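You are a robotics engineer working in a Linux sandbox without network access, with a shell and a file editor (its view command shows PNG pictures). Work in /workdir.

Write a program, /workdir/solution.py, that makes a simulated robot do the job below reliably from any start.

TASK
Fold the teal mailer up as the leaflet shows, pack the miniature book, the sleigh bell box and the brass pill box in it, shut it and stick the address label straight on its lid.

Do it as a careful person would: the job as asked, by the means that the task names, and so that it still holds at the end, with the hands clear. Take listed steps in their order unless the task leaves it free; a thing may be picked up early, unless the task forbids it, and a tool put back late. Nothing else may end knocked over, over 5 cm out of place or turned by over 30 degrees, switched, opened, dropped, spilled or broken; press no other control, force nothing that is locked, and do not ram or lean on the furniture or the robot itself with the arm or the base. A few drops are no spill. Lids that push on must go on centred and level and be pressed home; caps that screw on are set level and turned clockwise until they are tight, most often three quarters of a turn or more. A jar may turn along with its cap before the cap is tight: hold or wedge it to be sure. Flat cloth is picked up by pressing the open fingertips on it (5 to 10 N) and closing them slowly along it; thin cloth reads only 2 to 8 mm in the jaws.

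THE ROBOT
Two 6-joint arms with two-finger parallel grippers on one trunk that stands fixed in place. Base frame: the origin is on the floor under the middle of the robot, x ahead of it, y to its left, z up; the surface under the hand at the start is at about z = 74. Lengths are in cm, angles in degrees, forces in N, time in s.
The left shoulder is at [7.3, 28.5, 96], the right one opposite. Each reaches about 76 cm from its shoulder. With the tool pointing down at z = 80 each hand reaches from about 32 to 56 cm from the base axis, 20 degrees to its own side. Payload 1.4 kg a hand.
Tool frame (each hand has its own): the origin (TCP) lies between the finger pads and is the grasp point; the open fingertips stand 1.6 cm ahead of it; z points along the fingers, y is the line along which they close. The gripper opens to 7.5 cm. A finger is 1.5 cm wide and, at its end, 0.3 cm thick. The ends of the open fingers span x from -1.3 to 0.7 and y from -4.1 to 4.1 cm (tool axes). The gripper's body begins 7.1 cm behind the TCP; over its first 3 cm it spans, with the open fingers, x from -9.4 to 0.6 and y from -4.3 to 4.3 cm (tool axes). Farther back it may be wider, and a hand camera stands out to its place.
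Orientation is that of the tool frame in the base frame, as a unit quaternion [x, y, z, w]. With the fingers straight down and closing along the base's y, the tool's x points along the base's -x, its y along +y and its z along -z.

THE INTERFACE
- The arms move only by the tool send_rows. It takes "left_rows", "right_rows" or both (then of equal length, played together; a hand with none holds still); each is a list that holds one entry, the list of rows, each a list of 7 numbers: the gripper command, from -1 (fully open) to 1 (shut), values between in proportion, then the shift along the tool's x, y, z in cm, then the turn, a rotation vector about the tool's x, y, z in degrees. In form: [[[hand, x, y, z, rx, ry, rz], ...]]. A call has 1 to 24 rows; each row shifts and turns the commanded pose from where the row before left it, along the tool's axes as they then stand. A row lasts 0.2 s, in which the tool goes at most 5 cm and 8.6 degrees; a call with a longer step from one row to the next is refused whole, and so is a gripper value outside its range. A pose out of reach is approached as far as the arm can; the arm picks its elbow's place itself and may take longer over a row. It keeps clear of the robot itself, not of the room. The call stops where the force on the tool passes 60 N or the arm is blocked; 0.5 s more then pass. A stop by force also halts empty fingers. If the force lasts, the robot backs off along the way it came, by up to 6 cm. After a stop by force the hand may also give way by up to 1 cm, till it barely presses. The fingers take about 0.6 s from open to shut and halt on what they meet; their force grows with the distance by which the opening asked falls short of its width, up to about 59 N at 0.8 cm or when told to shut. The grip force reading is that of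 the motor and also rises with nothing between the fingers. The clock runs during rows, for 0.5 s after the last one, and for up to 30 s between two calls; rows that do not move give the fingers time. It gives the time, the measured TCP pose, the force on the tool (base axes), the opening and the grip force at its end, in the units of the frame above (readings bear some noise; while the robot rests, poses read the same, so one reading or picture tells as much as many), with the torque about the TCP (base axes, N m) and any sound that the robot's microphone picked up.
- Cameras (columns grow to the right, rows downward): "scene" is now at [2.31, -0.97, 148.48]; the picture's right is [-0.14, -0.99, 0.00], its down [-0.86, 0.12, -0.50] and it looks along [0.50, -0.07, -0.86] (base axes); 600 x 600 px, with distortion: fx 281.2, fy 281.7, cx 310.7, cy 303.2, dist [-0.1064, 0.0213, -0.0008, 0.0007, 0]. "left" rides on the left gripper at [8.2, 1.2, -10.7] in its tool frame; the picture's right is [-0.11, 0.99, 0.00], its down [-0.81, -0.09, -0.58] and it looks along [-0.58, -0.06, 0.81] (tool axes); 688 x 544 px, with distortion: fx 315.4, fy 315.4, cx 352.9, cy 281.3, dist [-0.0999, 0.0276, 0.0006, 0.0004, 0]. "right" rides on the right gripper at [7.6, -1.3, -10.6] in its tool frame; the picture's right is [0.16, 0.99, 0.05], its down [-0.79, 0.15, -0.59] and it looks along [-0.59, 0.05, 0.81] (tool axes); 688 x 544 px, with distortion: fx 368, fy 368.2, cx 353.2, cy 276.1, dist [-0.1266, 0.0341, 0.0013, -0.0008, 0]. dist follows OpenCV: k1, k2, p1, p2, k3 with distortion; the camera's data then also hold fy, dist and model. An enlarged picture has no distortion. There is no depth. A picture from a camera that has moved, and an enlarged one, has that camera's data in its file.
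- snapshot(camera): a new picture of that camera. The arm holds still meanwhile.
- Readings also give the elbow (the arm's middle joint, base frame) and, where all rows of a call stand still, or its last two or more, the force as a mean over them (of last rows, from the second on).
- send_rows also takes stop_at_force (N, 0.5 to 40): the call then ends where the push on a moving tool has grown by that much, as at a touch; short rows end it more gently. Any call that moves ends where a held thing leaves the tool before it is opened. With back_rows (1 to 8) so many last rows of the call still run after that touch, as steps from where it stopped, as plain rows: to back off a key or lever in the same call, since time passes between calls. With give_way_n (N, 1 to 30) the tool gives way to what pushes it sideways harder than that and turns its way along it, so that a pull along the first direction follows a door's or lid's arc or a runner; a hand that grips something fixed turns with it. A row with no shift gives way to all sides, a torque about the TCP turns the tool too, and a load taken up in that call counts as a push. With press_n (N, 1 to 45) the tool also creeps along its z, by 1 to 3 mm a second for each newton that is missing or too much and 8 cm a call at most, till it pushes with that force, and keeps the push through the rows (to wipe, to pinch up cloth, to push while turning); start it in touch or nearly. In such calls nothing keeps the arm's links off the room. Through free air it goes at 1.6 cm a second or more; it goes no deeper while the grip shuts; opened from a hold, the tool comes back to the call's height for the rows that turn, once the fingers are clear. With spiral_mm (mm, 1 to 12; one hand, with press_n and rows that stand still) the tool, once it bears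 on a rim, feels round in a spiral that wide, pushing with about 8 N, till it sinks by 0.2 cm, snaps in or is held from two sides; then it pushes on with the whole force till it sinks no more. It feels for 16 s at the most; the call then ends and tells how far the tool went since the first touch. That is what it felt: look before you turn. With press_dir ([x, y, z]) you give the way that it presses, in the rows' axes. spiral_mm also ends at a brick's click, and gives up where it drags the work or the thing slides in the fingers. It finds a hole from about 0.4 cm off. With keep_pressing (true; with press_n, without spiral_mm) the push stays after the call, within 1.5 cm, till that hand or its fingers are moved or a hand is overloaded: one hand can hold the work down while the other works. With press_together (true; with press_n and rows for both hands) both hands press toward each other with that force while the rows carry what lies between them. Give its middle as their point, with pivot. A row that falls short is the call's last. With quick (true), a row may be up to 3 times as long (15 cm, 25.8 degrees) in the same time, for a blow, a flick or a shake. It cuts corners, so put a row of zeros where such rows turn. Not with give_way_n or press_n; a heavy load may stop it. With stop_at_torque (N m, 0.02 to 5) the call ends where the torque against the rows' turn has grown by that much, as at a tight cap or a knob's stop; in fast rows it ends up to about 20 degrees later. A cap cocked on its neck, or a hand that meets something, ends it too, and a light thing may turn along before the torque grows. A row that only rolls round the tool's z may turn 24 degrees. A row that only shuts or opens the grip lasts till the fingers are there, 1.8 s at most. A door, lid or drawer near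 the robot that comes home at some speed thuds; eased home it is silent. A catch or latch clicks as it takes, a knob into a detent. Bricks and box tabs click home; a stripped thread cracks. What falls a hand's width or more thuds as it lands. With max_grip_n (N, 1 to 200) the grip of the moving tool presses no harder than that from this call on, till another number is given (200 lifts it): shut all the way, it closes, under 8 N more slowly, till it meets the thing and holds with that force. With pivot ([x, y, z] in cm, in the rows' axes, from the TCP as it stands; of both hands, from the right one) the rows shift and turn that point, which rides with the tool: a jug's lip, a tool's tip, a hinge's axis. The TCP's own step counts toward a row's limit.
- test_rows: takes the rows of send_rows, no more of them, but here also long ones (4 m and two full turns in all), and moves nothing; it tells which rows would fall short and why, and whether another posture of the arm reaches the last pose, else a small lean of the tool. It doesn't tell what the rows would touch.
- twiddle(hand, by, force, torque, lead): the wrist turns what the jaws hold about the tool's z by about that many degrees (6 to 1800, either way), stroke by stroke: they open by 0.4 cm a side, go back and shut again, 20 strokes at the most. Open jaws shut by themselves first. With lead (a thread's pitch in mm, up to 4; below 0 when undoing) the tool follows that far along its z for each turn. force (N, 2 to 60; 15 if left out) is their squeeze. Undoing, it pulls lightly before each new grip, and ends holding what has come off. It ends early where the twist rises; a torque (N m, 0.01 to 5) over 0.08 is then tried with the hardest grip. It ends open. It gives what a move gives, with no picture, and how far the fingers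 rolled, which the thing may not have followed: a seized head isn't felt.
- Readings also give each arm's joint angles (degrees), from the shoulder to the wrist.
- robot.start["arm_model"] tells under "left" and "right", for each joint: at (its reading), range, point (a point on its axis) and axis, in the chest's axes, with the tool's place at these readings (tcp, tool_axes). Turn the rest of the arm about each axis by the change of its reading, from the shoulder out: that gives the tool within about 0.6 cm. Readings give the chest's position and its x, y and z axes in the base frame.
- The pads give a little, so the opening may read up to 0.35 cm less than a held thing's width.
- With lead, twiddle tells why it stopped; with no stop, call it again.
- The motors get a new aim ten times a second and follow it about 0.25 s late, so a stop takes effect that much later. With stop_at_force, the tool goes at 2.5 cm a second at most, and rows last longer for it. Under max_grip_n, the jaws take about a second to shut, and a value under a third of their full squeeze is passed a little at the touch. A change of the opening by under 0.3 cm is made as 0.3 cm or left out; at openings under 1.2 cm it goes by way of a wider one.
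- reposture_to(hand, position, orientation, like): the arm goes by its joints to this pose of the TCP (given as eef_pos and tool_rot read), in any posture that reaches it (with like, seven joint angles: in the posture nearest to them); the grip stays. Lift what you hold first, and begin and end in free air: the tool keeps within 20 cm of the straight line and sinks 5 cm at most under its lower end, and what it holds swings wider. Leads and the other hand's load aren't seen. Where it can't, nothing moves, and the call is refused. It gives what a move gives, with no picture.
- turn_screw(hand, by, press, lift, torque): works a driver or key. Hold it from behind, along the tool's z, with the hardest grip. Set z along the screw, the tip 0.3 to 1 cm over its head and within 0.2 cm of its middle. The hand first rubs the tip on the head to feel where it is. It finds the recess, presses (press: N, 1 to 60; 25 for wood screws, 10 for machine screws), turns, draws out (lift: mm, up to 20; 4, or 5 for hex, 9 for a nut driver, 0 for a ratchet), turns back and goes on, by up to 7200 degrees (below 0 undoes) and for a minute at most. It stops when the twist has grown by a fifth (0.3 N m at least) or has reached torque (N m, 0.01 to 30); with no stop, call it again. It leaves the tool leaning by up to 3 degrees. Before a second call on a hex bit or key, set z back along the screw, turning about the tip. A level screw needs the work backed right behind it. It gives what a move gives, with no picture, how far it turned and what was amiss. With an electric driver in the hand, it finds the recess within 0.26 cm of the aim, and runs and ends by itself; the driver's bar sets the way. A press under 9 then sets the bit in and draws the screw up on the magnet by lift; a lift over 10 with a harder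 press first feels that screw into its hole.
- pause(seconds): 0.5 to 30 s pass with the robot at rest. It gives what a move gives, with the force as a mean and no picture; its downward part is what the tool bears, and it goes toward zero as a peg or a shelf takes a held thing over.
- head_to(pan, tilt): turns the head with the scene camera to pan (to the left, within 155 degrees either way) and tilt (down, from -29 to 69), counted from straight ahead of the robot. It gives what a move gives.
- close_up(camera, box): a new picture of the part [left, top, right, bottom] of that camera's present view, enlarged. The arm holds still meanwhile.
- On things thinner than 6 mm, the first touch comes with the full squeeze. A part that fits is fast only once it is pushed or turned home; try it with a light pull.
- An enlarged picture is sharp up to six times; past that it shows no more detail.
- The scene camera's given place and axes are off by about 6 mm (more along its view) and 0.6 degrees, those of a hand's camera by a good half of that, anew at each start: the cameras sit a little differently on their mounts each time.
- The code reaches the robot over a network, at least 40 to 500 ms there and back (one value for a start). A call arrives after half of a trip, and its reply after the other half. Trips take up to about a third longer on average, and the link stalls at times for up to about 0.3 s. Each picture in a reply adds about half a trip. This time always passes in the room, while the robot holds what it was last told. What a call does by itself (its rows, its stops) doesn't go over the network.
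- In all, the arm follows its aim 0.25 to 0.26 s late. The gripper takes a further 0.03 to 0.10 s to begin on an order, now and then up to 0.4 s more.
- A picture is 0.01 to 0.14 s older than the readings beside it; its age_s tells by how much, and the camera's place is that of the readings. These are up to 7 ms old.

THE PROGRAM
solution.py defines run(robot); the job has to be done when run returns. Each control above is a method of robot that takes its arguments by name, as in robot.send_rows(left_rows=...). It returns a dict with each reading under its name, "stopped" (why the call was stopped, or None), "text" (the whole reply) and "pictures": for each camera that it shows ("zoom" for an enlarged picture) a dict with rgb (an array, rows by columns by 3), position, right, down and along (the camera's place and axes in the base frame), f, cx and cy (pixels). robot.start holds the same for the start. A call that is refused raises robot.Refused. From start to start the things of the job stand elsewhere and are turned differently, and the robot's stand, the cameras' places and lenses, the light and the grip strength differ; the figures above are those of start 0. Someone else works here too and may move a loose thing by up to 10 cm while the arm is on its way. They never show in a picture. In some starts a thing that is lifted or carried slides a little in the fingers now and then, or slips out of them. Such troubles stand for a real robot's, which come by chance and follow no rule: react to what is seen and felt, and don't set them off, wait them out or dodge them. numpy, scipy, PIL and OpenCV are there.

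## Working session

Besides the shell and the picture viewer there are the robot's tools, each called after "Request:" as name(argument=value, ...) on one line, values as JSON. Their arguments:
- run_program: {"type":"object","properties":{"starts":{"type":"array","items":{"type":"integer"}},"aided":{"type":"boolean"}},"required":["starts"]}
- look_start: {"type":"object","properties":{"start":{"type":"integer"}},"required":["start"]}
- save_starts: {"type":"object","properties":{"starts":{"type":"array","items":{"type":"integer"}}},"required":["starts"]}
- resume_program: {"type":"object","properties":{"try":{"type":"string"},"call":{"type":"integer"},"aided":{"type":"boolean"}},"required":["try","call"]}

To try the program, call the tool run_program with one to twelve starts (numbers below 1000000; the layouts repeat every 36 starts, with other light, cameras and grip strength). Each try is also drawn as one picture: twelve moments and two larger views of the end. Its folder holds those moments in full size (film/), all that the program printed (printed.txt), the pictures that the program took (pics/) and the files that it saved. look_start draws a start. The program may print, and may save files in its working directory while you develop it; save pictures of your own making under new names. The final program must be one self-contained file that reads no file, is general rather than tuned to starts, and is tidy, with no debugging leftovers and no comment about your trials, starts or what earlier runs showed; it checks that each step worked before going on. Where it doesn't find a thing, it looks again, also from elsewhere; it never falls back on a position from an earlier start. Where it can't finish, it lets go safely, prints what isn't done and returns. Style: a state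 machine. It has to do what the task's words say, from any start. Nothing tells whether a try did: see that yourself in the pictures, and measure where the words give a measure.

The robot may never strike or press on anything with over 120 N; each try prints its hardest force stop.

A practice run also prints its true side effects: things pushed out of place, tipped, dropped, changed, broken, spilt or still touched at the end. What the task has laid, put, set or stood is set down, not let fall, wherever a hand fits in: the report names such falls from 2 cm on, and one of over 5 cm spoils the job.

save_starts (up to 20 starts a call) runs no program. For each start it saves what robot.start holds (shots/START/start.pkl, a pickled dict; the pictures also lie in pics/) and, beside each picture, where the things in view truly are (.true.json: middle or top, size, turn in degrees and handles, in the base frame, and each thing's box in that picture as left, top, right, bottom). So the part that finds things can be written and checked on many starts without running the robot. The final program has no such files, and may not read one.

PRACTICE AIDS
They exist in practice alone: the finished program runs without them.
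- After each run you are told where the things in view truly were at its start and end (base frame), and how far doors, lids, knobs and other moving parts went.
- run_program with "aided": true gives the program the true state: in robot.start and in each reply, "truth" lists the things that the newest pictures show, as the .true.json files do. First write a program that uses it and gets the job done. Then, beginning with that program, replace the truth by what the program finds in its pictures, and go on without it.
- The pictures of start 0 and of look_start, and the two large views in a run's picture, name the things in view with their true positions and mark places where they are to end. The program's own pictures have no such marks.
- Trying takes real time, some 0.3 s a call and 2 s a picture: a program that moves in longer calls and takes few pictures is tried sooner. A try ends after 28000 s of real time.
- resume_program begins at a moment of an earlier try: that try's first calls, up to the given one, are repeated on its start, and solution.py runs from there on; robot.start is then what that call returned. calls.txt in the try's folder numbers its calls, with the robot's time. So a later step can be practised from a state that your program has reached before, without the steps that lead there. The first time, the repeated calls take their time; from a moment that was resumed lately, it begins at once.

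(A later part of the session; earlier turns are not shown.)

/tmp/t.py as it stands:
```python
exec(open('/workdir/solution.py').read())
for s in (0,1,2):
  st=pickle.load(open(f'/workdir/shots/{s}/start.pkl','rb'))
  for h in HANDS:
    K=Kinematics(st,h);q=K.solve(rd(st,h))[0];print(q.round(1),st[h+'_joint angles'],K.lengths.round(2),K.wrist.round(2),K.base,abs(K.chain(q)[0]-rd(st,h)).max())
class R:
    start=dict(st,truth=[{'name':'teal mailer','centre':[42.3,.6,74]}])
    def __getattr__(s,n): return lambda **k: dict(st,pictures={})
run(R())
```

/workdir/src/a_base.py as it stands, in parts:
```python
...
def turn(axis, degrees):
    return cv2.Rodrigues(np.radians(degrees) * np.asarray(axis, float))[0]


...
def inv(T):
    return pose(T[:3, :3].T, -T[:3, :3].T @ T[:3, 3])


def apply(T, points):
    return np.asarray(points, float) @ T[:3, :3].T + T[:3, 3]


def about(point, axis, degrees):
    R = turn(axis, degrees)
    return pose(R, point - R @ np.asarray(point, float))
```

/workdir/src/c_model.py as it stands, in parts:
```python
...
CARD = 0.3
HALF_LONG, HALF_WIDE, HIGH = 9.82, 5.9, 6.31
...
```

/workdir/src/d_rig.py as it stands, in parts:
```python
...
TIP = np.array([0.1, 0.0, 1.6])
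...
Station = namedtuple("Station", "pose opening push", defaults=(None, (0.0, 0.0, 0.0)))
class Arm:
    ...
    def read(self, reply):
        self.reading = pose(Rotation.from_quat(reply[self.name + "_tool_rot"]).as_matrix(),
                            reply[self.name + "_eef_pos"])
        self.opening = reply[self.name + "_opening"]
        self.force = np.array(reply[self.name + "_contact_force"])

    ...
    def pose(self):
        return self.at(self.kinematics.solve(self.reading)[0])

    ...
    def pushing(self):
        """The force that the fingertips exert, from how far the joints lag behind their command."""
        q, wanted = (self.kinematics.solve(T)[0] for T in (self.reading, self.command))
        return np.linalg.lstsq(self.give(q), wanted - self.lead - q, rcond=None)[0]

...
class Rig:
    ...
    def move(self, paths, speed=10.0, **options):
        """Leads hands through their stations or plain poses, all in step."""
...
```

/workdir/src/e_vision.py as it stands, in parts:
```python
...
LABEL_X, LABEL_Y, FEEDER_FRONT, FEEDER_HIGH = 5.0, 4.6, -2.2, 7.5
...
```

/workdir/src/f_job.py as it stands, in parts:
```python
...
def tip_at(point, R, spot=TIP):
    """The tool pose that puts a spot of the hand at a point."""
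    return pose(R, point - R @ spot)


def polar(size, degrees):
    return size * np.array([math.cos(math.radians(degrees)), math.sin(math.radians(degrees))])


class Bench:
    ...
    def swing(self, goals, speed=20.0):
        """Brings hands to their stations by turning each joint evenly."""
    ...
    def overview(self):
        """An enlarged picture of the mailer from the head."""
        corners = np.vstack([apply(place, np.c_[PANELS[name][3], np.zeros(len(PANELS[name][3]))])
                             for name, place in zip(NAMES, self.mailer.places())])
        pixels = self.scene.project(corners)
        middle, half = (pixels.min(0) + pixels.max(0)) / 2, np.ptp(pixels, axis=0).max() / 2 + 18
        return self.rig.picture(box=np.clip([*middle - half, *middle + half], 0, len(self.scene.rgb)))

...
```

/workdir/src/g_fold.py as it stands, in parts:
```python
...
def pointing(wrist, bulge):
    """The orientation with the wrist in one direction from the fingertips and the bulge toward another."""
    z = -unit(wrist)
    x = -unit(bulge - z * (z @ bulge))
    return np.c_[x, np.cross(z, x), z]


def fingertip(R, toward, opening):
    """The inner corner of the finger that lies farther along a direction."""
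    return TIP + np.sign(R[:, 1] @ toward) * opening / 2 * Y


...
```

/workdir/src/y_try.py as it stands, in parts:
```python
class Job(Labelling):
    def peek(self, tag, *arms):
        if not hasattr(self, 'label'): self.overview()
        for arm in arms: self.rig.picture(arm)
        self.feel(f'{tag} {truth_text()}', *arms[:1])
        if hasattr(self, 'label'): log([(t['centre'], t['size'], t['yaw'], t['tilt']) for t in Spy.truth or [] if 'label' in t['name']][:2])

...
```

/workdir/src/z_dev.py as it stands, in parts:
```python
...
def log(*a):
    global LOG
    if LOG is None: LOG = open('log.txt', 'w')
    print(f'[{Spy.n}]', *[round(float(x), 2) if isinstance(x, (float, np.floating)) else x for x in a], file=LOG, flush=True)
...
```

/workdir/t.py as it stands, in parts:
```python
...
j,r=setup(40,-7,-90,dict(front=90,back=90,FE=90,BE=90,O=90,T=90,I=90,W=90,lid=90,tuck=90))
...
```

```bash
cd /workdir && cat src/g_fold.py
```

```text
def sided(side, outward, back, heading=90.0):
    """A hand's orientation in the mailer's frame, given for the right hand and mirrored for the left."""
    return hand((side * outward, back), 90 + side * (heading - 90))


def pointing(wrist, bulge):
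    """The orientation with the wrist in one direction from the fingertips and the bulge toward another."""
    z = -unit(wrist)
    x = -unit(bulge - z * (z @ bulge))
    return np.c_[x, np.cross(z, x), z]


def fingertip(R, toward, opening):
    """The inner corner of the finger that lies farther along a direction."""
    return TIP + np.sign(R[:, 1] @ toward) * opening / 2 * Y


def backed(station, distance):
    """A station drawn back along the fingers."""
    return Station(station.pose @ pose(p=-distance * Z), station.opening)


def raised(station, height):
    return Station(pose(p=height * Z) @ station.pose, station.opening)


def pushed(station, extra):
    return station._replace(push=station.push + extra)


class Crease:
    """Places and directions about one panel's crease, in the mailer's frame."""

    def __init__(self, name, angles, along):
        parent, point, outward, _ = PANELS[name]
        place = folded(angles)[parent]
        self.centre = apply(place, np.array([*point, CARD / 2]) + along * np.abs(np.cross(outward, Z)))
        self.flat, self.up = place[:3, :3] @ outward, place[:3, 2]

    def out(self, angle):
        return polar(1, angle) @ [self.flat, self.up]

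    def at(self, angle, radius, lift=0.0):
        return self.centre + radius * self.out(angle) + lift * self.out(angle + 90)


class Folding(Bench):
    def station(self, point, R, opening=None, push=(0, 0, 0), spot=TIP):
        """A station that is given in the mailer's frame."""
        return Station(self.mailer.T @ tip_at(point, R, spot), opening, self.mailer.T[:3, :3] @ push)

    def pin(self, arm, point, R, opening=0.0, force=26.0):
        """Presses the mailer onto the table with a hand's fingertips."""
        point = np.array([*point, CARD][:3])
        self.swing({arm: self.station(point + 6 * Z - 4 * R[:, 2], R, opening)})
        self.rig.move({arm: [self.station(point + 1.5 * Z, R)]})
        self.rig.move({arm: [self.station(point, R), self.station(point - 0.025 * force * Z, R, push=-force * Z)]}, 4)

    def unpin(self, arm):
        T = arm.aim
        self.rig.move({arm: [pose(p=0.6 * Z) @ T, pose(p=2 * Z) @ T, pose(p=7 * Z - 4 * T[:3, 2]) @ T]})

    def drag(self, goal, force=8.0):
        """Slides the mailer to a place with both hands' fingertips pressed on its floor."""
        start = self.mailer.T

        def on(arm, share, height, down=0.0, pull=0.0):
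            here, ahead = (apply(between(start, goal, t), (5.5 * arm.side, -0.4, height)) for t in (share, share + 0.01))
            R = turn(Z, np.clip(rotvec(turn(Z, 90) @ between(start, goal, share)[:3, :3])[2], -15, 15) - 90) @ sided(arm.side, 20, -27)
            return Station(tip_at(here, R), 0.0, pull * unit(ahead - here) - down * Z)

        def both(steps, speed):
            self.rig.move({arm: [on(arm, *step) for step in steps] for arm in self.arms.values()}, speed)

        self.swing({arm: backed(on(arm, 0, 5), 6) for arm in self.arms.values()})
        both([(0, 1.5)], 10)
        both([(0, CARD), (0, 0, force), *((t, 0, force, 0.3 * force) for t in np.linspace(0, 1, 7))], 5)
        for _ in range(2):
            ends = {arm: on(arm, 1, 0).pose for arm in self.arms.values()}
            short = {arm: (apply(T, TIP) - apply(arm.pose(), TIP)) * [1, 1, 0] for arm, T in ends.items()}
            log('short', *short.values())
            self.rig.move({arm: [Station(T, 0.0, arm.push + 1.6 * np.clip(short[arm], -1.5, 1.5))] * 3 for arm, T in ends.items()})
        both([(1, 0, force), (1, 1)], 3)
        self.rig.move({arm: [backed(on(arm, 1, 5), 6)] for arm in self.arms.values()})
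        self.swing({arm: self.rest(arm) for arm in self.arms.values()})
        self.mailer.T = goal
        self.look(slide=3)

    def square_up(self):
        self.look({"front": (60, 110), "back": (50, 110), ("wing", 1): (-20, 30)}, 3)
        self.drag(pose(turn(Z, -90), (40, -1, self.mailer.T[2, 3])))
        return "fold_ears"

    def work(self, arm, stations, speed):
        """Moves one hand while the other, which pins the mailer, leans against most of its push."""
        other = self.arms[-arm.side]
        braces = [Station(other.aim, None, np.r_[-0.6 * np.asarray(push)[:2], other.push[2]]) for _, _, push in stations]
        self.rig.move({arm: stations, other: braces}, speed)

    def pry(self, arm, crease, length, R, force, angle):
        """Lifts a flat panel by the friction of a finger pad on its edge; tells whether the edge stayed on."""
        spot, radius = fingertip(R, crease.flat, 3.0), length - 0.03 * force
        low = crease.centre * [1, 1, 0] - 0.1 * Z

        def edge(out, up, inward=0.0, down=0.0):
            return self.station(low + out * crease.flat + up * Z, R, 3.0, -inward * crease.flat - down * Z, spot)

        def lifted(a, out, share):
            push = share * force * (min(0.4, 0.08 + 0.025 * a) * crease.out(a + 90) - crease.out(a))
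            return self.station(crease.at(a, out, -0.05), R, 3.0, push, spot)

        self.swing({arm: edge(length + 1.0, 4.0)})
        self.work(arm, [edge(length + 0.7, 0.4), edge(length + 0.6, 0, 0, 1)], 3)
        self.feel('down', arm)
        self.work(arm, [edge(length, 0, 1, 1), edge(length - 0.1, 0, 3, 2),
                        *(edge(radius, 0, force, down) for down in np.linspace(1.5 + 0.15 * force, 0, 8))], 3)
        self.feel('pushed', arm)
        self.work(arm, [lifted(a, radius, 1) for a in (2, *np.linspace(5, angle, 5))], 0.8)
        held = -arm.pushing() @ self.mailer.T[:3, :3] @ crease.out(angle) > 0.6 * force
        log('pry', held, self.mailer.T[:3, :3].T @ arm.pushing())
        self.work(arm, [lifted(0.6 * angle, length, 0.3), lifted(0.6 * angle, length + 1.5, 0)], 3)
        return held

    def raise_front(self):
        left, right = self.rig.left, self.rig.right
        self.pin(left, (1, 4.5), hand((-40, -3), 75))
        crease = Crease("front", {}, 2.5)
        self.pry(right, crease, 6.24, hand((15, -6), 180), 10, 32)
        self.peek('pried')
        R = hand((20, -16), 180)

        def on(a, radius, push=0.0):
            return self.station(crease.at(a, radius, -0.3 * (a > 5)), R, 0.0, push * crease.out(max(a + 90, 135)))

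        self.work(right, [on(15, 8.5), on(1, 7.2), on(1, 6.3)], 4)
        self.work(right, [on(12, 5.9, 4), on(22, 5.7, 6), *(on(a, 5.4, 6.5) for a in (35, 50, 70)), *(on(a, 5.2, 5) for a in (90, 105, 120, 130, 141))], 3)
        self.peek('over', right)
        self.rig.wait(15)
        self.work(right, [on(a, 5.0) for a in range(140, 59, -20)], 6)
        self.peek('free', right)
        self.swing({right: self.rest(right)})
        self.unpin(left)
        return "lift_wing"

    def lift_wing(self):
        left, right = self.rig.left, self.rig.right
        self.pin(left, (-5, 17), hand((-25, -28), 75))
        self.pry(right, Crease(("wing", 1), {}, 18.6), 5.33, hand((8, -15), 90), 7, 45)
        self.peek('pried', right)
        self.unpin(left)
        return "raise_back"

    def on_wing(self, back, depth=2.3, opening=0.0, push=0.0):
        """The right hand's station on the lid's wing, by which it turns the back wall like a page."""
        wing, skew = (np.interp(back, (0, 30, 60, 90, 115, 140), row) for row in ((29, 22, 14, 10, -2, -16), (-15, -12, -2, 10, 17, 22)))
        places = folded({"back": back, "lid": 3 * push, ("wing", 1): wing})
        R = places["wing", 1][:3, :3] @ pointing(turn(Z, skew) @ X, Y)
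        return self.station(apply(places["wing", 1], (14.05 - depth, 18.6, CARD / 2)), R, opening, push * places["lid"][:3, 2])

    def raise_back(self):
        left, right = self.rig.left, self.rig.right
        self.pin(left, (-4, -1), hand((-25, -22), 85))
        R = turn(Y, -30) @ pointing(turn(Z, -15) @ X, Y)
        edge = Crease(("wing", 1), {}, 18.1).at(self.mailer.angles["wing", 1], 5.33, -0.55)
        def near(depth, opening): return self.station(edge + depth * R[:, 2], R, opening, spot=fingertip(R, -Z, opening))
        self.swing({right: near(-3, 3.0)})
        self.work(right, [near(-1, 3.0), near(2.2, 3.0)], 3)
        self.peek('under', right)
        self.rig.move({right: [near(2.2, 1.2), self.on_wing(0)]}, 2, max_grip_n=18)
        self.rig.wait(1)
        self.peek('pinched', right)
        for w in ((8, 20), (30, 45), (60, 78)):
            self.work(right, [self.on_wing(b, push=2.6) for b in w], 5); self.peek(w, right)
        self.work(right, [self.on_wing(60, push=1), self.on_wing(42)], 5)
        self.unpin(left)
        self.peek('unpinned', right)
        return "crease_back"

    def crease_back(self):
        left, right = self.rig.left, self.rig.right
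        self.pin(left, (-21.5, 0), hand((-28, 0), 0), OPEN, 30)
        for w in ((55, 70, 85), (100, 115), (128, 139)):
            self.work(right, [self.on_wing(b, push=2.3) for b in w], 5); self.peek(w, right, left)
        self.rig.wait(12)
        self.work(right, [self.on_wing(b) for b in (130, 115, 100, 85)], 6)
        self.work(right, [self.on_wing(85, opening=2.5)] * 4 + [self.on_wing(85, -3, 2.5)], 6)
        self.peek('free', right, left)
        self.swing({right: self.rest(right)})
        self.unpin(left)
        self.swing({left: self.rest(left)})
        self.peek('end')
        return "next"

    def hold_floor(self, side):
        """Pins the floor with the other hand, so that the hand of this side can work."""
        self.pin(self.arms[-side], (-2.5 * side, -1), sided(-side, 0, -25), 5.0)

    def clear_hands(self, side):
        self.swing({self.arms[side]: self.rest(self.arms[side])})
        self.unpin(self.arms[-side])
        self.swing({self.arms[-side]: self.rest(self.arms[-side])})

    def push_ear(self, ear, over):
        """Swings an ear to an angle, holds it there and lets it spring back."""
        (kind, s), arm, start = ear, self.arms[ear[1]], self.mailer.angles[ear]
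        front = kind == "front ear"
        crease = Crease(ear, self.mailer.angles, -7.0 if front else 7.0)
        leans = ((40, -12, 98), (55, -8, 120)) if front else ((42, 5, 93), (50, -33, 53))

        def on(angle, gap=0.0, force=0.0, radius=4.3):
            R = sided(s, *(np.interp(angle, (0, 160), pair) for pair in zip(*leans)))
            return self.station(crease.at(angle, radius, -0.6 - gap), R, 0.0, force * crease.out(angle + 90))

        self.swing({arm: raised(on(start, 1.0, radius=8), 3)})
        self.work(arm, [on(start, 1.0), on(start)], 6)
        self.work(arm, [on(angle, force=1.5) for angle in np.linspace(start + 12, over, 8)], 4)
        self.peek('over', arm)
        self.rig.wait(5)
        self.work(arm, [on(angle) for angle in np.linspace(over - 15, 70, 4)] + [backed(on(70), 7)], 7)

    def fold_ears(self, s=1):
        arm = self.arms[s]
        self.hold_floor(s)
        self.push_ear(("front ear", s), 152)
        self.push_ear(("back ear", s), 162)
        self.clear_hands(s)
        self.look({"front": (50, 100), "back": (50, 100), ("front ear", s): (20, 130), ("back ear", s): (20, 130)})
        return "ears_left" if s > 0 else "raise_side"

    def ears_left(self):
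        return self.fold_ears(-1)

    def behind_flap(self, s, angle, radius=10.3, force=0.0):
        """The shut fingertips' station on a circle about a side flap's lowest crease."""
        crease, R = Crease(("outer", s), {}, -0.3), sided(s, np.interp(angle, (20, 110), (38, 20)), -22)
        return self.station(crease.at(angle, radius), R, 0.0, force * crease.out(angle + 90))

    def raise_side(self, s=1):
        arm, on = self.arms[s], partial(self.behind_flap, s)
        self.look({(ear, side): (70, 120) for ear in ("front ear", "back ear") for side in (-1, 1)})
        self.pin(self.arms[-s], (-2 * s, -0.5), sided(-s, 20, -25))
        if not any(self.pry(arm, Crease(("top", s), {}, along), 6.67, sided(s, lean, -2), force, 55)
                   for along, lean, force in ((0, 10, 5), (0.5, 7, 4), (-0.5, 14, 6))):
            raise Trouble("the side flap does not lift")
        self.work(arm, [on(15, 15.5), on(2, 14.2), on(2.5, 11.8), on(10, 10.5, 1.5)], 5)
        self.work(arm, [on(angle, force=1.5) for angle in (20, 35, 50, 65, 80, 95)], 4)
        self.peek('up', arm)
        self.work(arm, [on(angle) for angle in (80, 60, 40)], 8)
        self.unpin(self.arms[-s])
        self.swing({self.arms[-s]: self.rest(self.arms[-s])})
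        self.look({("outer", s): (0, 80), ("top", s): (0, 70)})
        return "press_ears"

    def press_ears(self, s=-1):
        arm, ears = self.arms[s], [("front ear", s), ("back ear", s)]
        start = {name: self.mailer.angles[name] for name in ("front", "back")}

        def spots(share, along):
            places = folded({**self.mailer.angles, **{name: a + share * (87 - a) for name, a in start.items()}})
            x, y = np.array([12.42, 11.76]) + along * np.array([2.48, -1.36])
            return [apply(places[ear], (s * x, way * y, CARD / 2)) for ear, way in zip(ears, (-1, 1))]

        along = next(t for t in np.arange(0.3, 1, 0.02) if np.linalg.norm(np.subtract(*spots(0, t))) < 7.6)

        def on(share, lift=0.0, force=0.0):
            near, far = spots(share, along)
            R = sided(s, 18, 0, 180)
            R = turn(np.cross(Y, unit(far - near)), 57.3) @ R
            return self.station((near + far) / 2 + (lift - 0.025 * force) * Z, R, np.linalg.norm(far - near) - 0.25, -force * Z)

        self.swing({arm: on(0, 7)})
        self.rig.move({arm: [on(0, 1.0)]})
        self.peek('above', arm)
        self.rig.move({arm: [on(0), on(0, 0, 9)]}, 2)
        self.peek('on', arm)
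        self.rig.move({arm: [on(share, 0, 9 + 5 * share) for share in np.linspace(0.15, 1, 7)]}, 2)
        self.peek('pressed', arm)
        self.look({"front": (60, 100), "back": (60, 100)}, arms=[arm, self.arms[-s]])
        return "roll_side"

    def roll_side(self, s=-1):
        arm = self.arms[s]

        def rolling(angle, lean, gap=9.0, force=2.5):
            top = min(angle * 0.6, 90)
            roll = Crease(("inner", s), {("outer", s): 89, ("top", s): top}, -0.3)
            point, R = roll.at(angle - top, np.interp(angle, (120, 160), (4.6, 5.0)), -0.15), sided(s, lean, -25)
            opening = min(OPEN, (HALF_LONG + CARD / 2 + gap - s * point[0]) / math.cos(math.radians(lean)))
            return self.station(point, R, opening, force * roll.out(angle - top + 90) * [angle < 90, 1, 1], fingertip(R, -s * X, opening))

        def gathering(angle, force=0.0):
            crease, R = Crease(("outer", s), {}, -0.3), sided(s, np.interp(angle, (40, 89), (45, 18)), -25)
            return self.station(crease.at(angle, 5.0, -0.2), R, OPEN, force * crease.out(angle + 90), fingertip(R, s * X, OPEN))

        self.look({("outer", s): (0, 92), ("top", s): (0, 100), ("inner", s): (0, 110)})
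        start = self.mailer.angles["outer", s]
        if self.mailer.angles["top", s] + self.mailer.angles["inner", s] > 70:
            self.swing({arm: raised(gathering(start - 25), 7)})
            self.work(arm, [gathering(start - 25), gathering(start - 5)], 6)
            self.work(arm, [gathering(angle, 2.5) for angle in np.linspace(start + 5, 89, 4)], 3)
            self.peek('gathered', arm)
        else:
            self.work(arm, [self.behind_flap(s, angle, force=force) for angle, force in ((60, 0), (80, 0.7), (95, 1), (108, 1.2))], 4)
            self.work(arm, [rolling(62, 15, force=1.5)], 1.5)
            self.work(arm, [rolling(75, 14), rolling(95, 12)], 3)
        self.work(arm, [rolling(105, 10, 0), rolling(120, 7, 0), rolling(135, 4, 0.1), rolling(150, 1, 0.2), *[rolling(162, 0, 0.3, 1.5)] * 3], 2)

        def pinching(opening, lean, down=0.0):
            R = sided(s, -lean, -25)
            return self.station((9.0 * s, -0.3, 2.2), R, opening, 0.1 * lean * s * X - down * Z, fingertip(R, -s * X, max(opening, 1.2)))

        for force in (24, 36, 50):
            self.rig.move({arm: [pinching(0.0, 3)] * 8}, 1, max_grip_n=force)
            self.peek('squeezed', arm)
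            if arm.opening < 1.3:
                break
        self.unpin(self.arms[-s])
        self.swing({self.arms[-s]: self.rest(self.arms[-s])})
        for lean in (6, 9):
            self.rig.move({arm: [pinching(0.0, lean, 7)] * 4}, 2)
            self.peek(lean, arm)
        self.rig.move({arm: [pinching(1.4, 9, 7)] * 3}, 2)
        self.peek('leant', arm)
        self.rig.move({arm: [pinching(1.7, 9, 4)] * 2 + [pinching(2.2, 8), self.on_wall(s, 5.0, 2.0), self.on_wall(s, 5.0, 9)]}, 5, max_grip_n=200)
        self.peek('open', arm)
        self.seat(s)
        self.seat(-s)
        self.look({("outer", s): (0, 92), ("top", s): (0, 100), ("inner", s): (0, 110)})
        return "next"

    def seat(self, s):
        arm = self.arms[s]
        self.swing({arm: self.rest(arm)})
        self.mailer.angles.update({("outer", s): 90, ("top", s): 80, ("inner", s): 100})
        self.look()
        def top(z, force=0): return self.station((s * 9.25, -0.3, z), sided(s, -3, -20, 180), 0.0, -force * Z)
        self.swing({arm: top(12)})
        self.rig.move({arm: [top(7.4)]})
        for force in (10, 22):
            self.rig.move({arm: [top(6.8 - 0.03 * force, force)]}, 2)
            self.peek('topped', arm)
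        self.rig.move({arm: [top(6.7), top(11)]})
        self.peek('off', arm)
        self.swing({arm: self.rest(arm)})

    def reroll(self, s=-1):
        self.pin(self.arms[-s], (-4 * s, -0.5), sided(-s, 7, -23))
        return self.roll_side(s)

    def on_wall(self, s, opening, height=3.0):
        """A hand's station astride the finished wall of its side."""
        return self.station((s * EAR_X, -0.3, height), sided(s, 0, -25), opening)

    def slide_by_wall(self, s, goal):
        arm = self.arms[s]
        self.swing({arm: self.on_wall(s, 5.0, 11)})
        self.rig.move({arm: [self.on_wall(s, 5.0)]}, 6)
        self.rig.move({arm: [self.on_wall(s, 0.0)] * 8}, max_grip_n=22)
        self.mailer.T = goal
        self.rig.move({arm: [self.on_wall(s, 0.0)] * 4}, 5)
        self.rig.move({arm: [self.on_wall(s, 5.0)] * 5 + [self.on_wall(s, 5.0, 11)]}, max_grip_n=200)
        self.swing({arm: self.rest(arm)})
        self.look()

    def second_side(self, s=-1):
        arm, on = self.arms[s], partial(self.behind_flap, s)
        self.slide_by_wall(1, pose(turn(Z, -90), (40, -8, self.mailer.T[2, 3])))
        self.pin(self.arms[-s], (-4 * s, -0.5), sided(-s, 7, -23))
        if not any(self.pry(arm, Crease(("top", s), {}, along), 6.67, sided(s, lean, -2), force, 55)
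                   for along, lean, force in ((0, 10, 5), (0.5, 7, 4), (-0.5, 14, 6))):
            raise Trouble("the side flap does not lift")
        self.work(arm, [on(15, 15.5), on(2, 14.2), on(2.5, 11.8), on(10, 10.5, 1.5)], 5)
        self.work(arm, [on(angle, force=1.5) for angle in (20, 35, 50)], 4)
        self.peek('up', arm)
        return self.roll_side(s)
```

```bash
cd /workdir && cat src/i_lid.py src/j_label.py src/y_try.py src/z_dev.py build.sh dry.py t.py lg ll
```

```text
class Closing(Folding):
    def pin_wall(self, s):
        """Holds the box down by the top of a side wall, clear of the lid's wing."""
        self.pin(self.arms[s], (9.5 * s, -2, HIGH + CARD), sided(s, 30, -16))

    def fold_wing(self, s=1):
        arm, wing = self.arms[s], ("wing", s)
        crease = Crease(wing, self.mailer.angles, 17.9)

        def facing(azimuth):
            return turn(Z, -s * azimuth) @ sided(s, 55, 0, 180)

        def gripping(angle, opening=0.0):
            return self.station(crease.at(angle, 2.6), facing(angle), opening)

        def on(angle, gap=0.0, force=0.0):
            return self.station(crease.at(angle, 4.4, -0.5 - gap), facing(np.interp(angle, (50, 160), (20, 70))), 0.0,
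                                force * crease.out(angle + 90))

        self.pin_wall(-s)
        self.swing({arm: backed(gripping(5, 3.0), 7)})
        self.work(arm, [gripping(5, 3.0)], 6)
        self.rig.move({arm: [gripping(5)] * 6}, max_grip_n=30)
        self.work(arm, [gripping(angle) for angle in range(15, 96, 10)], 5)
        self.peek('swung', arm)
        self.work(arm, [gripping(70), gripping(60, 2.5), gripping(60, 2.5), backed(gripping(60, 2.5), 6)], 6)
        self.work(arm, [backed(on(35, 1), 4), on(35, 1), on(50)], 8)
        self.work(arm, [on(angle, force=np.interp(angle, (60, 160), (0.5, 2.5))) for angle in np.linspace(65, 165, 7)], 4)
        self.peek('over', arm)
        self.rig.wait(3)
        self.work(arm, [on(angle) for angle in (140, 110, 80)] + [backed(on(70), 6)], 7)
        self.clear_hands(s)
        self.look({"lid": (-30, 30), wing: (20, 130)})
        return "wing_left" if s > 0 else "fold_tuck"

    def wing_left(self):
        return self.fold_wing(-1)

    def fold_tuck(self):
        arm = self.rig.right

        def gripping(lid, tuck, opening=0.0):
            place = folded({**self.mailer.angles, "lid": lid, "tuck": tuck})["tuck"]
            return self.station(apply(place, (3.0, TUCK_Y + 2.8, CARD / 2)),
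                                place[:3, :3] @ pointing(turn(Z, -15) @ Y, -X), opening)

        lid, tuck = self.mailer.angles["lid"], self.mailer.angles["tuck"] + 10
        self.pin_wall(-1)
        self.swing({arm: backed(gripping(lid, tuck, 4.0), 6)})
        self.work(arm, [gripping(lid, tuck, 4.0)], 6)
        self.rig.move({arm: [gripping(lid, tuck)] * 7}, max_grip_n=35)
        self.peek('gripped', arm)
        self.work(arm, [gripping(lid - 0.13 * angle, angle) for angle in np.linspace(tuck + 10, 95, 9)], 5)
        self.peek('bent', arm)
        self.rig.wait(2)
        self.work(arm, [gripping(lid - 7, 75), gripping(lid, 55), *[gripping(lid, 55, 3.0)] * 2, backed(gripping(lid, 55, 3.0), 7)], 6)
        self.swing({arm: self.rest(arm)})
        self.look({"lid": (-20, 40), "tuck": (20, 120)})
        return "lower_lid"

    def lower_lid(self):
        arm, crease = self.rig.right, Crease("lid", self.mailer.angles, -6.0)

        def on(angle, force=0.0):
            return self.station(crease.at(angle, 9.6, -0.15), sided(1, 28, -8), 0.0, force * crease.out(angle + 90), TIP_CORNER * [1, 0, 1])

        start = self.mailer.angles["lid"] - 8
        self.swing({arm: raised(on(start), 9)})
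        self.work(arm, [on(start)], 6)
        for w in ((start + 12, 20), (32, 44), (56, 68)):
            self.work(arm, [on(angle, 2.5) for angle in w], 3)
            self.peek(w, arm)
        self.work(arm, [on(50), on(35), raised(on(30), 6)], 6)
        self.swing({arm: self.rest(arm)})
        self.look({"lid": (0, 70), "tuck": (20, 100)})
        return "close_lid"

    def close_lid(self):
        arm = self.rig.right

        def astride(lid, tuck, force=0.0):
            """One fingertip on the tuck flap, the other just over the lid."""
            places = folded({**self.mailer.angles, "lid": lid, "tuck": tuck})
            rear, front = apply(places["lid"], (-4.5, TUCK_Y - 2.2, -0.3)), apply(places["tuck"], (-4.5, TUCK_Y + 3.6, 0))
            slope = math.degrees(math.atan2(rear[2] - front[2], rear[1] - front[1]))
            R, opening = turn(X, max(slope, 0)) @ sided(1, 28, 0, 180), np.linalg.norm(rear - front)
            return self.station(front, R, opening, force * places["tuck"][:3, :3] @ (0, 0.15, 1), fingertip(R, -Y, opening))

        def pressing(lid, lean, opening, force):
            R = turn(X, lean) @ sided(1, 28, 0, 180)
            point = apply(folded({**self.mailer.angles, "lid": lid})["lid"], (-4.5, TUCK_Y - 2.2, 0))
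            return self.station(point, R, opening, -force * Z, fingertip(R, Y, opening))

        lid, tuck = self.mailer.angles["lid"], self.mailer.angles["tuck"]
        self.swing({arm: raised(astride(lid, tuck), 5)})
        self.work(arm, [raised(astride(lid, tuck), 1)], 5)
        self.work(arm, [astride(lid, tuck), astride(52, tuck + 5, 1.3)], 3)
        self.work(arm, [astride(53, angle, np.interp(angle - tuck, (0, 45), (1.3, 4))) for angle in np.linspace(tuck + 12, 112, 6)], 2)
        self.peek('tucked', arm)
        self.work(arm, [astride(61, 112, 4), astride(71, 108, 3.5)], 2)
        self.peek('entered', arm)
        self.work(arm, [pressing(73, 42, 4.0, 2), pressing(76, 30, 4.5, 2.5)], 1.5)
        self.peek('let', arm)
        self.work(arm, [pressing(82, 15, 5, 3), pressing(90, 8, 5, 4), pressing(93, 8, 5, 8)], 2)
        self.peek('shut', arm)
        self.rig.wait(3)
        self.work(arm, [raised(pressing(90, 8, 5, 0), 6)], 5)
        self.clear_hands(1)
        self.mailer.angles.update({"lid": 90, "tuck": 90, ("wing", 1): 90, ("wing", -1): 90})
        self.look({"lid": (40, 94)})
        return "next"


class Labelling(Closing):
    def find_label(self):
        picture = self.rig.picture()
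        T, _ = match_label(picture, pose(p=(42, 28, self.mailer.T[2, 3] + FEEDER_HIGH)), 36, 0.4, range(-180, 1, 10))
        T, match = match_label(picture, T, 2, 0.2, [k + d for k in range(0, 360, 90) for d in range(-9, 10, 3)])
        log('label', T[:3, 3], rotvec(T)[2], match)
        return T

    def peel_label(self):
        arm = self.rig.left
        label = self.find_label()
        self.swing({arm: (tip_at(label[:3, 3] + [1, 2, 6], hand((0, 12), -70)), OPEN)})
        self.rig.wait()
        picture = self.rig.picture(arm)
        label, _ = match_label(picture, label, 3, 0.2, range(-6, 7, 2))
        label, match = match_label(picture, label, 0.5, 0.07, np.arange(-1.5, 1.6, 0.5))
        log('label', label[:3, 3], rotvec(label)[2], match)
        self.label = label
        return "peel2"

    def peel2(self):
        arm, label, right = self.rig.left, self.label, self.rig.right

        def at(x, y, z, bend, opening, push=(0, 0, 0), skew=0):
            R = turn(X, -bend) @ pointing(turn(Z, skew) @ -Y, flip * X)
            return Station(label @ tip_at((x, y, z), R, fingertip(R, turn(X, -bend) @ -Z, opening)), opening, label[:3, :3] @ push)

        def again():
            nonlocal label
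            self.rig.picture(arm)
            f, l = ([t for t in Spy.truth if t['name'] == n][0] for n in ('label feeder', 'address label'))
            label = pose(p=self.label[:3, 3] - (44.6, 35.9, 81.7)) @ pose(turn(Z, f['yaw']), f['centre']) @ pose(p=(0, -3.7, 3.7))
            return abs(np.linalg.norm(np.subtract(f['centre'], l['centre'])[:2]) - 3.5) > 0.9 or abs(l['tilt'] - f['tilt']) > 2

        for u, flip in ((4.2, -1),):
            if flip > 0 and u < 0: self.swing({arm: self.rest(arm)})
            self.swing({right: (pose(hand((-25, -55), 0), label[:3, 3] + [-3, -15, -1]), OPEN)})
            self.swing({arm: at(u, -6, 3, 50, 4.0)})
            self.rig.move({arm: [at(u, -5, -1.8, 50, 4.0), at(u, -3.2, -1.8, 50, 4.0), at(u, -2.4, 0.3, 50, 4.0)]}, 4)
            b = 50
            self.rig.move({arm: [at(u, -1.9, 0.6, b, 1.5)] + [at(u, -1.4 - 0.7 * math.cos(math.radians(b)), 0.6, b, 0)] * 5}, 2, max_grip_n=200)
            p = apply(inv(label) @ arm.pose(), TIP)
            for f in (0, 2, 4, 6, 8, 10):
                self.rig.move({arm: [at(*p, b, 0, (0, 0.22 * f, f))] * 3}, 2)
                self.peek((u, flip, f), arm)
                c = self.rig.picture(right).project(apply(label, [(4, -1, 0)]))[0]
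                self.rig.picture(right, [*c - 70, *c + 70])
                if apply(inv(label) @ arm.pose(), TIP)[2] > 2.2: return "next"
            self.rig.move({arm: [at(*p, b, 0), at(*p, b, 2.0), at(u, -3, 5, 60, 4.0)]}, 4, max_grip_n=200)
            again()
        return "next"

    try1 = peel_label


class Job(Labelling):
    def peek(self, tag, *arms):
        if not hasattr(self, 'label'): self.overview()
        for arm in arms: self.rig.picture(arm)
        self.feel(f'{tag} {truth_text()}', *arms[:1])
        if hasattr(self, 'label'): log([(t['centre'], t['size'], t['yaw'], t['tilt']) for t in Spy.truth or [] if 'label' in t['name']][:2])

    def feel(self, tag, *arms):
        log(tag, *[x for a in arms for x in ('|', apply(inv(self.mailer.T) @ a.pose(), TIP).round(2), (self.mailer.T[:3, :3].T @ a.pushing()).round(1), a.opening, np.degrees((inv(self.mailer.T) @ a.pose())[:2, 2]).round(1))])


import pickle, traceback, time, glob
np.set_printoptions(precision=2, suppress=True, linewidth=220)
LOG = None
def log(*a):
    global LOG
    if LOG is None: LOG = open('log.txt', 'w')
    print(f'[{Spy.n}]', *[round(float(x), 2) if isinstance(x, (float, np.floating)) else x for x in a], file=LOG, flush=True)
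SHORT = {'front wall': 'front', 'back wall': 'back', 'lid': 'lid', 'tuck flap': 'tuck'}
for _w, _s in (('left', -1), ('right', 1)):
    SHORT.update({f'{_w} outer wall': ('outer', _s), f'{_w} wall top': ('top', _s), f'{_w} inner wall': ('inner', _s), f'{_w} front ear': ('front ear', _s), f'{_w} back ear': ('back ear', _s), f'{_w} lid wing': ('wing', _s)})
def nm(n): return n if isinstance(n, str) else {'outer': 'O', 'top': 'T', 'inner': 'I', 'front ear': 'FE', 'back ear': 'BE', 'wing': 'W'}[n[0]] + 'l r'[n[1] + 1]
def fmt(a, least=.9): return ' '.join(f'{nm(n)}={a[n]:.0f}' for n in NAMES if n in a and abs(a[n]) > least)
def truth_text():
    a, m = parse(Spy.truth)
    return fmt({k: v for k, v in a.items() if abs(v - 90) > 6 or k in ('lid', 'tuck') or k[0] == 'wing'}, 2.5) + (f" @{m['centre'][0]},{m['centre'][1]},{m['yaw']:.0f}" + f" tilt{m['tilt']}" * (m['tilt'] > 0) if m else '')
def parse(truth):
    a, m = {}, None
    for t in truth or []:
        if t['name'][12:] in SHORT and t['name'].startswith('teal'): a[SHORT[t['name'][12:]]] = t['now']
        if t['name'] == 'teal mailer': m = t
    return a, m
class Spy:
    n = 0; truth = None; still = False
    def __init__(s, robot): s.r = robot; s.start = robot.start; s.Refused = robot.Refused
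    def __getattr__(s, name):
        def f(**k):
            r = getattr(s.r, name)(**k); Spy.n += 1
            if r['pictures']:
                Spy.truth = (Spy.truth if Spy.still else []) + (r.get('truth') or [])
            Spy.still = bool(r['pictures'])
            extra = [l for l in r['text'].splitlines() if not l.startswith(('left_', 'right_', 'clock', 'chest', 'head pan', 'left joints allow', 'right joints allow'))]
            if extra and not r['pictures']: log('TEXT', extra)
            return r
        return f
_pic = Rig.picture
def _picture(self, arm=None, box=None):
    p = _pic(self, arm, box); tag = f'p{Spy.n:03d}_{arm.name[0] if arm else "s"}'
    cv2.imwrite(tag + '.jpg', p.rgb[..., ::-1], [cv2.IMWRITE_JPEG_QUALITY, 97, cv2.IMWRITE_JPEG_SAMPLING_FACTOR, cv2.IMWRITE_JPEG_SAMPLING_FACTOR_444])
    m = JOB.mailer
    pickle.dump(dict(T=p.T, focal=p.focal, centre=p.centre, dist=p.dist, hidden=cv2.imencode('.png', p.hidden)[1], truth=Spy.truth, M=m and (m.T, dict(m.angles)), hands={a.side: (a.pose(), a.opening) for a in self.arms.values()}), open(tag + '.pk', 'wb'))
    return p
Rig.picture = _picture
def plain(o):
    if type(o).__module__ == Arm.__module__ and not isinstance(o, type): return {'__c': type(o).__name__, **{k: plain(v) for k, v in vars(o).items() if k not in ('robot', 'teal', 'arm', 'arms')}}
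    return o
def unplain(d):
    if isinstance(d, dict) and '__c' in d:
        o = object.__new__(globals()[d['__c']]); vars(o).update({k: unplain(v) for k, v in d.items() if k != '__c'}); return o
    return d
def restore(path, robot):
    state, d = pickle.load(open(path, 'rb')); job = unplain(d)
    job.arms = job.rig.arms = {-1: job.rig.left, 1: job.rig.right}; job.rig.robot = robot; vars(job.rig).setdefault('clicks', 0)
    return state, job
def run(robot):
    global JOB
    robot = Spy(robot)
    if robot.start.get('clock', 1) > 0:
        state, job = restore(f'/workdir/runs/{RESUME[0]}/ck{RESUME[1]:03d}.pkl', robot); Spy.n = RESUME[1]; state = RESUME[2] or state
    else:
        state, job = 'find_blank', Job(robot)
    JOB = job
    try:
        while state and state != STOP:
            log('STATE', state, 'cpu', time.process_time())
            state = getattr(job, state)()
            job.rig.wait()
            pickle.dump((state, plain(job)), open(f'ck{Spy.n:03d}.pkl', 'wb'))
        log('END', state)
    except Exception:
        log('\n'.join(l for l in traceback.format_exc().splitlines() if l.strip(' ~^'))[-700:])
#!/bin/bash
# build.sh [try call [state [stop]]]
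cd /workdir
{ cat src/*.py; echo "RESUME=('$1',${2:-0},'$3'); STOP='$4'"; } > solution.py
python3 -c "import runpy;runpy.run_path('solution.py')"
"""dry.py state[,state..] [x y yaw] [angles-dict] : kinematic dry run with clearances"""
import sys,pickle,numpy as np,traceback,types
from scipy.spatial.distance import cdist
S=types.ModuleType('S'); sys.modules['S']=S; exec(compile(open('/workdir/solution.py').read(),'solution.py','exec'),S.__dict__)
from S import *
st=pickle.load(open('/workdir/shots/15/start.pkl','rb'))
KIN={n:Kinematics(st,n) for n in HANDS}
def line(a,b,r,n): return [[*p,r] for p in np.linspace(a,b,n)]
def spheres(name,T,opening):
    out=[];tags=[]
    def add(tag,l): out.extend(l); tags.extend([tag]*len(l))
    for s in (-1,1):
        for d,w,t in ((.15,1.0,.25),(.8,1.6,.3),(1.6,2.2,.4),(2.3,2.8,.5),(3,3.4,.65),(4,4.5,1.0),(5,6,1.4),(6,8.5,1.8)):
            add('fing',line((.62-t/2,s*(opening+t)/2,1.6-d),(.62-w+t/2,s*(opening+t)/2,1.6-d),t/2,int(w)+1))
        add('carr',line((-.5,s*(opening/2+1),-6),(-8.3,s*(opening/2+1),-6),1.1,6))
    for y in (-3,-1,1,3): add('body',line((-.7,y,-8.2),(-8.1,y,-8.2),1.3,5))
    add('motor',line((-4.4,0,-11),(-4.4,0,-16.6),3,4))
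    cy=1.3 if name=='left' else -1.3
    add('stalk',line((-1,0,-11.5),(7,cy,-13),.9,6)); add('cam',[[8.8,cy,-11.7,1.9]])
    a=np.array(out); a[:,:3]=apply(T,a[:,:3]); out=list(a)
    q,_=KIN[name].solve(T); _,P,A=KIN[name].chain(q)
    add('j5',line(P[4],P[4]-A[4]*4.5,3,3)); add('neck',line(P[3],P[4]-A[4]*4,3,3)); add('fore',line(P[2],P[3],3.5,10)); add('upper',line(P[1]+.4*(P[2]-P[1]),P[2],3.5,6))
    return np.array(out),np.array(tags)
def clear(Ts,ops,real=True):
    sp={n:spheres(n,Ts[n],ops[n]) for n in HANDS}; (a,ta),(b,tb)=sp['left'],sp['right']
    D=cdist(a[:,:3],b[:,:3])-a[:,3:]-b[:,3]; i,j=np.unravel_index(D.argmin(),D.shape); r={'hh':(D[i,j],ta[i]+'/'+tb[j])}
    c=np.vstack([a,b]); t=np.r_[np.char.add('L',ta),np.char.add('R',tb)]
    d=np.linalg.norm(c[:,:3]-np.clip(c[:,:3],[-12,-42,87],[16,42,89.5]),axis=1)-c[:,3]; r['chest']=(d.min(),t[d.argmin()])
    nf=np.array([x[1:]!='fing' for x in t])
    r['joint']=min((KIN[n].solve(Ts[n])[1],n[0]+str(KIN[n].solve(Ts[n])[0].round().astype(int))) for n in HANDS)
    if not real: return r
    d=np.where(nf,c[:,2]-c[:,3]-74,99); r['table']=(d.min(),t[d.argmin()])
    best=(99,'')
    m=S.JOB.mailer
    for name,P in zip(NAMES,m.places()):
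        p=apply(inv(P),c[:,:3]); o=np.array(PANELS[name][3],np.float32)
        near=np.flatnonzero(nf&(abs(p[:,2]-.15)<c[:,3]+2))
        for k in near:
            d=np.hypot(max(0,-cv2.pointPolygonTest(o,(float(p[k,0]),float(p[k,1])),True)),p[k,2]-.15)-c[k,3]
            if d<best[0]: best=(d,t[k]+'/'+nm(name))
    r['card']=best
    return r
AIMS={n:[] for n in HANDS}; _row=Rig.row
def row(arm,*a):
    r=_row(arm,*a); AIMS[arm.name].append(arm.aim); return r
Rig.row=staticmethod(row)
class Fake:
    Refused=ValueError
    def __init__(s):
        s.start=st; s.T={n:pose(Rotation.from_quat(st[n+'_tool_rot']).as_matrix(),st[n+'_eef_pos']) for n in HANDS}; s.o={n:7.5 for n in HANDS}; s.t=0; s.quiet=False
    def reply(s):
        r={'text':'','stopped':None,'pictures':{},'clock':s.t}
        for n in HANDS:
            arm=getattr(S.JOB.rig,n); T=arm.aim
            r.update({n+'_eef_pos':T[:3,3],n+'_tool_rot':Rotation.from_matrix(T[:3,:3]).as_quat(),n+'_opening':max(s.o[n],.25),n+'_contact_force':[0,0,0],n+'_gripper_force':0})
        return r
    def pause(s,seconds): s.t+=seconds; return s.reply()
    def send_rows(s,left_rows=None,right_rows=None,**k):
        rows={n:r[0] for n,r in (('left',left_rows),('right',right_rows)) if r}; worst={}; N=len(next(iter(rows.values())))
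        for i in range(N):
            for n in rows:
                r=rows[n][i]; s.T[n]=s.T[n]@pose(turn(r[4:],1),r[1:4]); s.o[n]=(1-r[0])*3.75
            if (N-1-i)%2==0:
              real={n:AIMS[n][i-N] if n in rows else getattr(S.JOB.rig,n).aim for n in HANDS}
              for k,v in [*clear(real,s.o).items(),*[(k,(v[0],'cmd '+v[1])) for k,v in clear(s.T,s.o,False).items()]]: worst[k]=min(worst.get(k,v),v)
        s.t+=N*.2+.7
        fr=[f for f in traceback.extract_stack() if f.filename=='solution.py' and f.name not in('move','follow','swing')]
        bad=' '.join(f'{k}={v[0]:.1f}({v[1]})' for k,v in worst.items() if v[0]<{'joint':8,'card':.3,'table':1}.get(k,2.5))
        if bad and not s.quiet: print('>'.join(f'{f.name}:{f.lineno}' for f in fr),bad)
        return s.reply()
def setup(x=40,y=0,yaw=-90,angles={}):
    S.log=lambda *a:None; r=Fake(); j=S.JOB=Job(r); j.mailer=Mailer(pose(turn(Z,yaw),(x,y,74))); j.dry=True
    j.mailer.angles.update({n:v for n in NAMES for k,v in angles.items() if k in (nm(n),nm(n)[:-1])})
    r.quiet=True; j.swing({a:j.rest(a) for a in j.arms.values()}); r.quiet=False
    for f in ('peek','look'): setattr(j,f,lambda *a,**k:None)
    return j,r
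if __name__=='__main__':
    a=sys.argv; j,r=setup(*map(float,a[2:5]),angles=eval('dict('+a[5]+')') if len(a)>5 else {})
    for s in a[1].split(','):
        print('--',s)
        try: eval('j.'+s+('' if '(' in s else '()'))
        except Trouble as e: print([f.lineno for f in traceback.extract_tb(e.__traceback__)][2:-1],e)
    print('time',round(r.t))
from dry import *
j,r=setup(40,-7,-90,dict(front=90,back=90,FE=90,BE=90,O=90,T=90,I=90,W=90,lid=90,tuck=90))
j.label=pose(turn(Z,-89),(44.6,35.9,81.5))
j.swing({j.rig.left: (j.label @ tip_at((-2, 1, 6), hand((-12, 0), 0)), OPEN)})
j.rig.picture=lambda *a:types.SimpleNamespace(project=lambda p:np.zeros((1,2)))
Spy.truth=[dict(name='label feeder',centre=[48.3,35.9,78],yaw=-89,tilt=0),dict(name='address label',centre=[44.6,35.9,81.7],yaw=-89,tilt=0)]
j.peel2()
#!/bin/bash
cd /workdir; date +%T; n=$(ls runs | tail -1 | cut -c1-3); for d in runs/${n}_*; do echo $d; grep -v ' miss \[' $d/log.txt | tail -${1:-60} | cut -c1-${2:-230}; done
#!/bin/bash
cd /workdir; ./lg ${1:-40} 260 | sed 's/\[10.0, 9.2, 0.0\], //; s/\[12.0, 11.8, 7.5\], //; s/@42.3,0.6,-102//' | cut -c1-170
```

```bash
cd /workdir && python3 - <<'E'
s=open('src/j_label.py').read()
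i=s.index('    def peel2(self):')
s=s[:i]+'''    def on_label(self, frame, v, z, opening=0.0, push=(0, 0, 0)):
        """The left hand's station with its lower fingertip at a place beside the label's front corner."""
        u, R = self.pinch
        return Station(frame @ tip_at((u, v, z), R, fingertip(R, -Z, opening)), opening, frame[:3, :3] @ push)

    def peel2(self):
        arm, label = self.rig.left, self.label
        bend, flip, u = 50, 1, 3.3
        self.pinch = u, turn(X, -bend) @ pointing(-Y, flip * X)
        at = partial(self.on_label, label)
        self.swing({arm: at(-6, 3, 4.0)})
        self.rig.move({arm: [at(-5, -1.8, 4.0), at(-3.2, -1.8, 4.0), at(-2.4, 0.3, 4.0)]}, 4)
        self.peek('scooped', arm)
        self.rig.move({arm: [at(-1.9, 0.4, 1.5)] + [at(-1.8, 0.35, 0, 1.5 * self.pinch[1][:, 2])] * 5}, 2, max_grip_n=200)
        log('tip', apply(inv(label) @ arm.pose(), TIP), arm.opening)
        _, v, z = apply(inv(label) @ arm.pose(), TIP)
        for angle, force in ((6, 2), (12, 3), (18, 4), (24, 5), (30, 6)):
            frame = label @ about(np.sign(u) * LABEL_X / 3 * X, -np.sign(u) * Y, angle)
            self.rig.move({arm: [self.on_label(frame, v, z, 0, force * Z)] * 2}, 2)
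            self.peek(('peel', angle), arm)
            log('tip', apply(inv(label) @ arm.pose(), TIP), arm.opening, arm.pushing())
            if force > 3 and arm.pushing()[2] < 0.4 * force:
                break
        else:
            return "next"
        self.rig.move({arm: [self.on_label(frame, v - 1, z + 3), at(v - 3, 9)]}, 5)
        self.peek('lifted', arm)
        self.held = v, z
        return "stick_label"

    def stick_label(self):
        arm, (v, z) = self.rig.left, self.held
        at = partial(self.on_label, self.mailer.T @ pose(p=(0, 0.2, HIGH + CARD)))

        def sloped(angle, lift=0.0):
            back, up = polar(4 * LABEL_Y / 3, angle)
            return at(v + 4 * LABEL_Y / 3 - back, z + up + lift)

        self.rig.move({arm: [sloped(50, 5)]}, 12)
        self.rig.move({arm: [sloped(50, 1)]}, 5)
        self.peek('over', arm); self.overview()
        for angle in (50, 40, 25, 12, 0):
            self.rig.move({arm: [sloped(angle)]}, 2)
            self.peek(angle, arm); self.overview()
        return "next"

    try1 = peel_label
'''
open('src/j_label.py','w').write(s)
t=open('t.py').read().replace("j.peel2()","j.overview=lambda:0\nj.rig.left.pushing=lambda:np.zeros(3)\nj.peel2(); j.stick_label()")
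open('t.py','w').write(t)
E
./build.sh 044_start15 468 peel2 next && python3 t.py
```

```text
(no output)
```

Request:
resume_program(try="044_start15", call=468, aided=true)

```text
start 15: the program ran to its end; ended at 969 s after 14 calls; force stops 0; side effects: order label is still touched; picture: runs/067_start15/film.png
truly, at the start (base frame, cm): teal mailer middle [42.3, 0.6, 74.4], turned -102.0 degrees; miniature book middle [30.2, -32.8, 75.7], turned 15.0 degrees; teal mailer inside top [42.7, 0.6, 74.5], turned -102.0 degrees; sleigh bell box middle [31.5, -45.4, 75.8], turned -6.0 degrees; brass pill box middle [34.5, -39.5, 75.7], turned -63.0 degrees; address label middle [44.6, 35.9, 81.7], turned -89.0 degrees; order tray middle [32.0, -39.6, 74.9], turned -169.0 degrees; teal mailer right inner wall middle [38.1, -18.8, 74.4], turned to 0.0 degrees (shut 90.0, open 0.0); label feeder middle [48.3, 35.9, 78.0], turned -89.0 degrees; teal mailer right wall top middle [38.8, -15.5, 74.4], turned to 0.0 degrees (shut 90.0, open 0.0); teal mailer right front ear middle [31.0, -9.3, 74.4], turned to -0.0 degrees (shut 90.0, open 0.0); teal mailer right outer wall middle [39.6, -12.1, 74.4], turned to -0.0 degrees (shut 90.0, open 0.0); teal mailer left inner wall middle [46.5, 20.1, 74.4], turned to 0.0 degrees (shut 90.0, open 0.0); teal mailer right back ear middle [48.5, -13.1, 74.4], turned to 0.0 degrees (shut 90.0, open 0.0); teal mailer left front ear middle [36.2, 14.4, 74.4], turned to -0.0 degrees (shut 90.0, open 0.0); mailing carton left flap middle [62.1, 33.3, 83.6], turned to 7.0 degrees (shut -90.0, open 60.0)
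truly, at the end (base frame, cm): sleigh bell box middle [31.5, -45.4, 75.8], turned -6.0 degrees; brass pill box middle [34.5, -39.5, 75.7], turned -63.0 degrees; address label middle [41.7, 12.3, 88.7], turned -83.0 degrees; teal mailer left wall top middle [40.6, 2.3, 80.7], turned to 93.4 degrees (shut 90.0, open 0.0); mailing carton front flap middle [63.2, 21.2, 83.5], turned to 33.5 degrees (shut -90.0, open 60.0); teal mailer lid middle [40.7, -7.2, 80.5], turned to 91.2 degrees (shut 90.0, open 0.0); label feeder middle [48.6, 36.0, 78.0], turned -89.0 degrees; teal mailer front wall middle [34.7, -7.2, 77.5], turned to 89.4 degrees (shut 90.0, open 0.0); mailing carton left flap middle [63.9, 32.8, 83.6], turned to 7.0 degrees (shut -90.0, open 60.0); mailing carton middle [69.3, 26.1, 77.4], turned -51.0 degrees; teal mailer right wall top middle [40.6, -16.8, 80.7], turned to 93.7 degrees (shut 90.0, open 0.0); mailing carton right flap middle [74.7, 19.5, 83.6], turned to 5.0 degrees (shut -90.0, open 60.0); teal mailer right inner wall middle [40.6, -16.4, 77.6], turned to 85.6 degrees (shut 90.0, open 0.0); teal mailer right outer wall middle [40.6, -17.1, 77.6], turned to 89.6 degrees (shut 90.0, open 0.0); mailing carton back flap middle [74.3, 30.2, 84.0], turned to 4.0 degrees (shut -90.0, open 60.0)
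truly, parts that move: teal mailer right inner wall turns from 90 (shut) to 0 (open) degrees: 0 at the start, 0 to 85.6 on the way, 85.6 at the end; teal mailer right wall top turns from 90 (shut) to 0 (open) degrees: 0 at the start, 0 to 93.7 on the way, 93.7 at the end; teal mailer right front ear turns from 90 (shut) to 0 (open) degrees: -0 at the start, -0 to -0 on the way, -0 at the end; teal mailer right outer wall turns from 90 (shut) to 0 (open) degrees: -0 at the start, -0 to 89.6 on the way, 89.6 at the end; teal mailer left inner wall turns from 90 (shut) to 0 (open) degrees: 0 at the start, 0 to 85.9 on the way, 85.9 at the end; teal mailer right back ear turns from 90 (shut) to 0 (open) degrees: 0 at the start, 0 to 0 on the way, 0 at the end; teal mailer left front ear turns from 90 (shut) to 0 (open) degrees: -0 at the start, -0 to -0 on the way, -0 at the end; mailing carton left flap turns from -90 (shut) to 60 (open) degrees: 7 at the start, 7 to 7 on the way, 7 at the end
```

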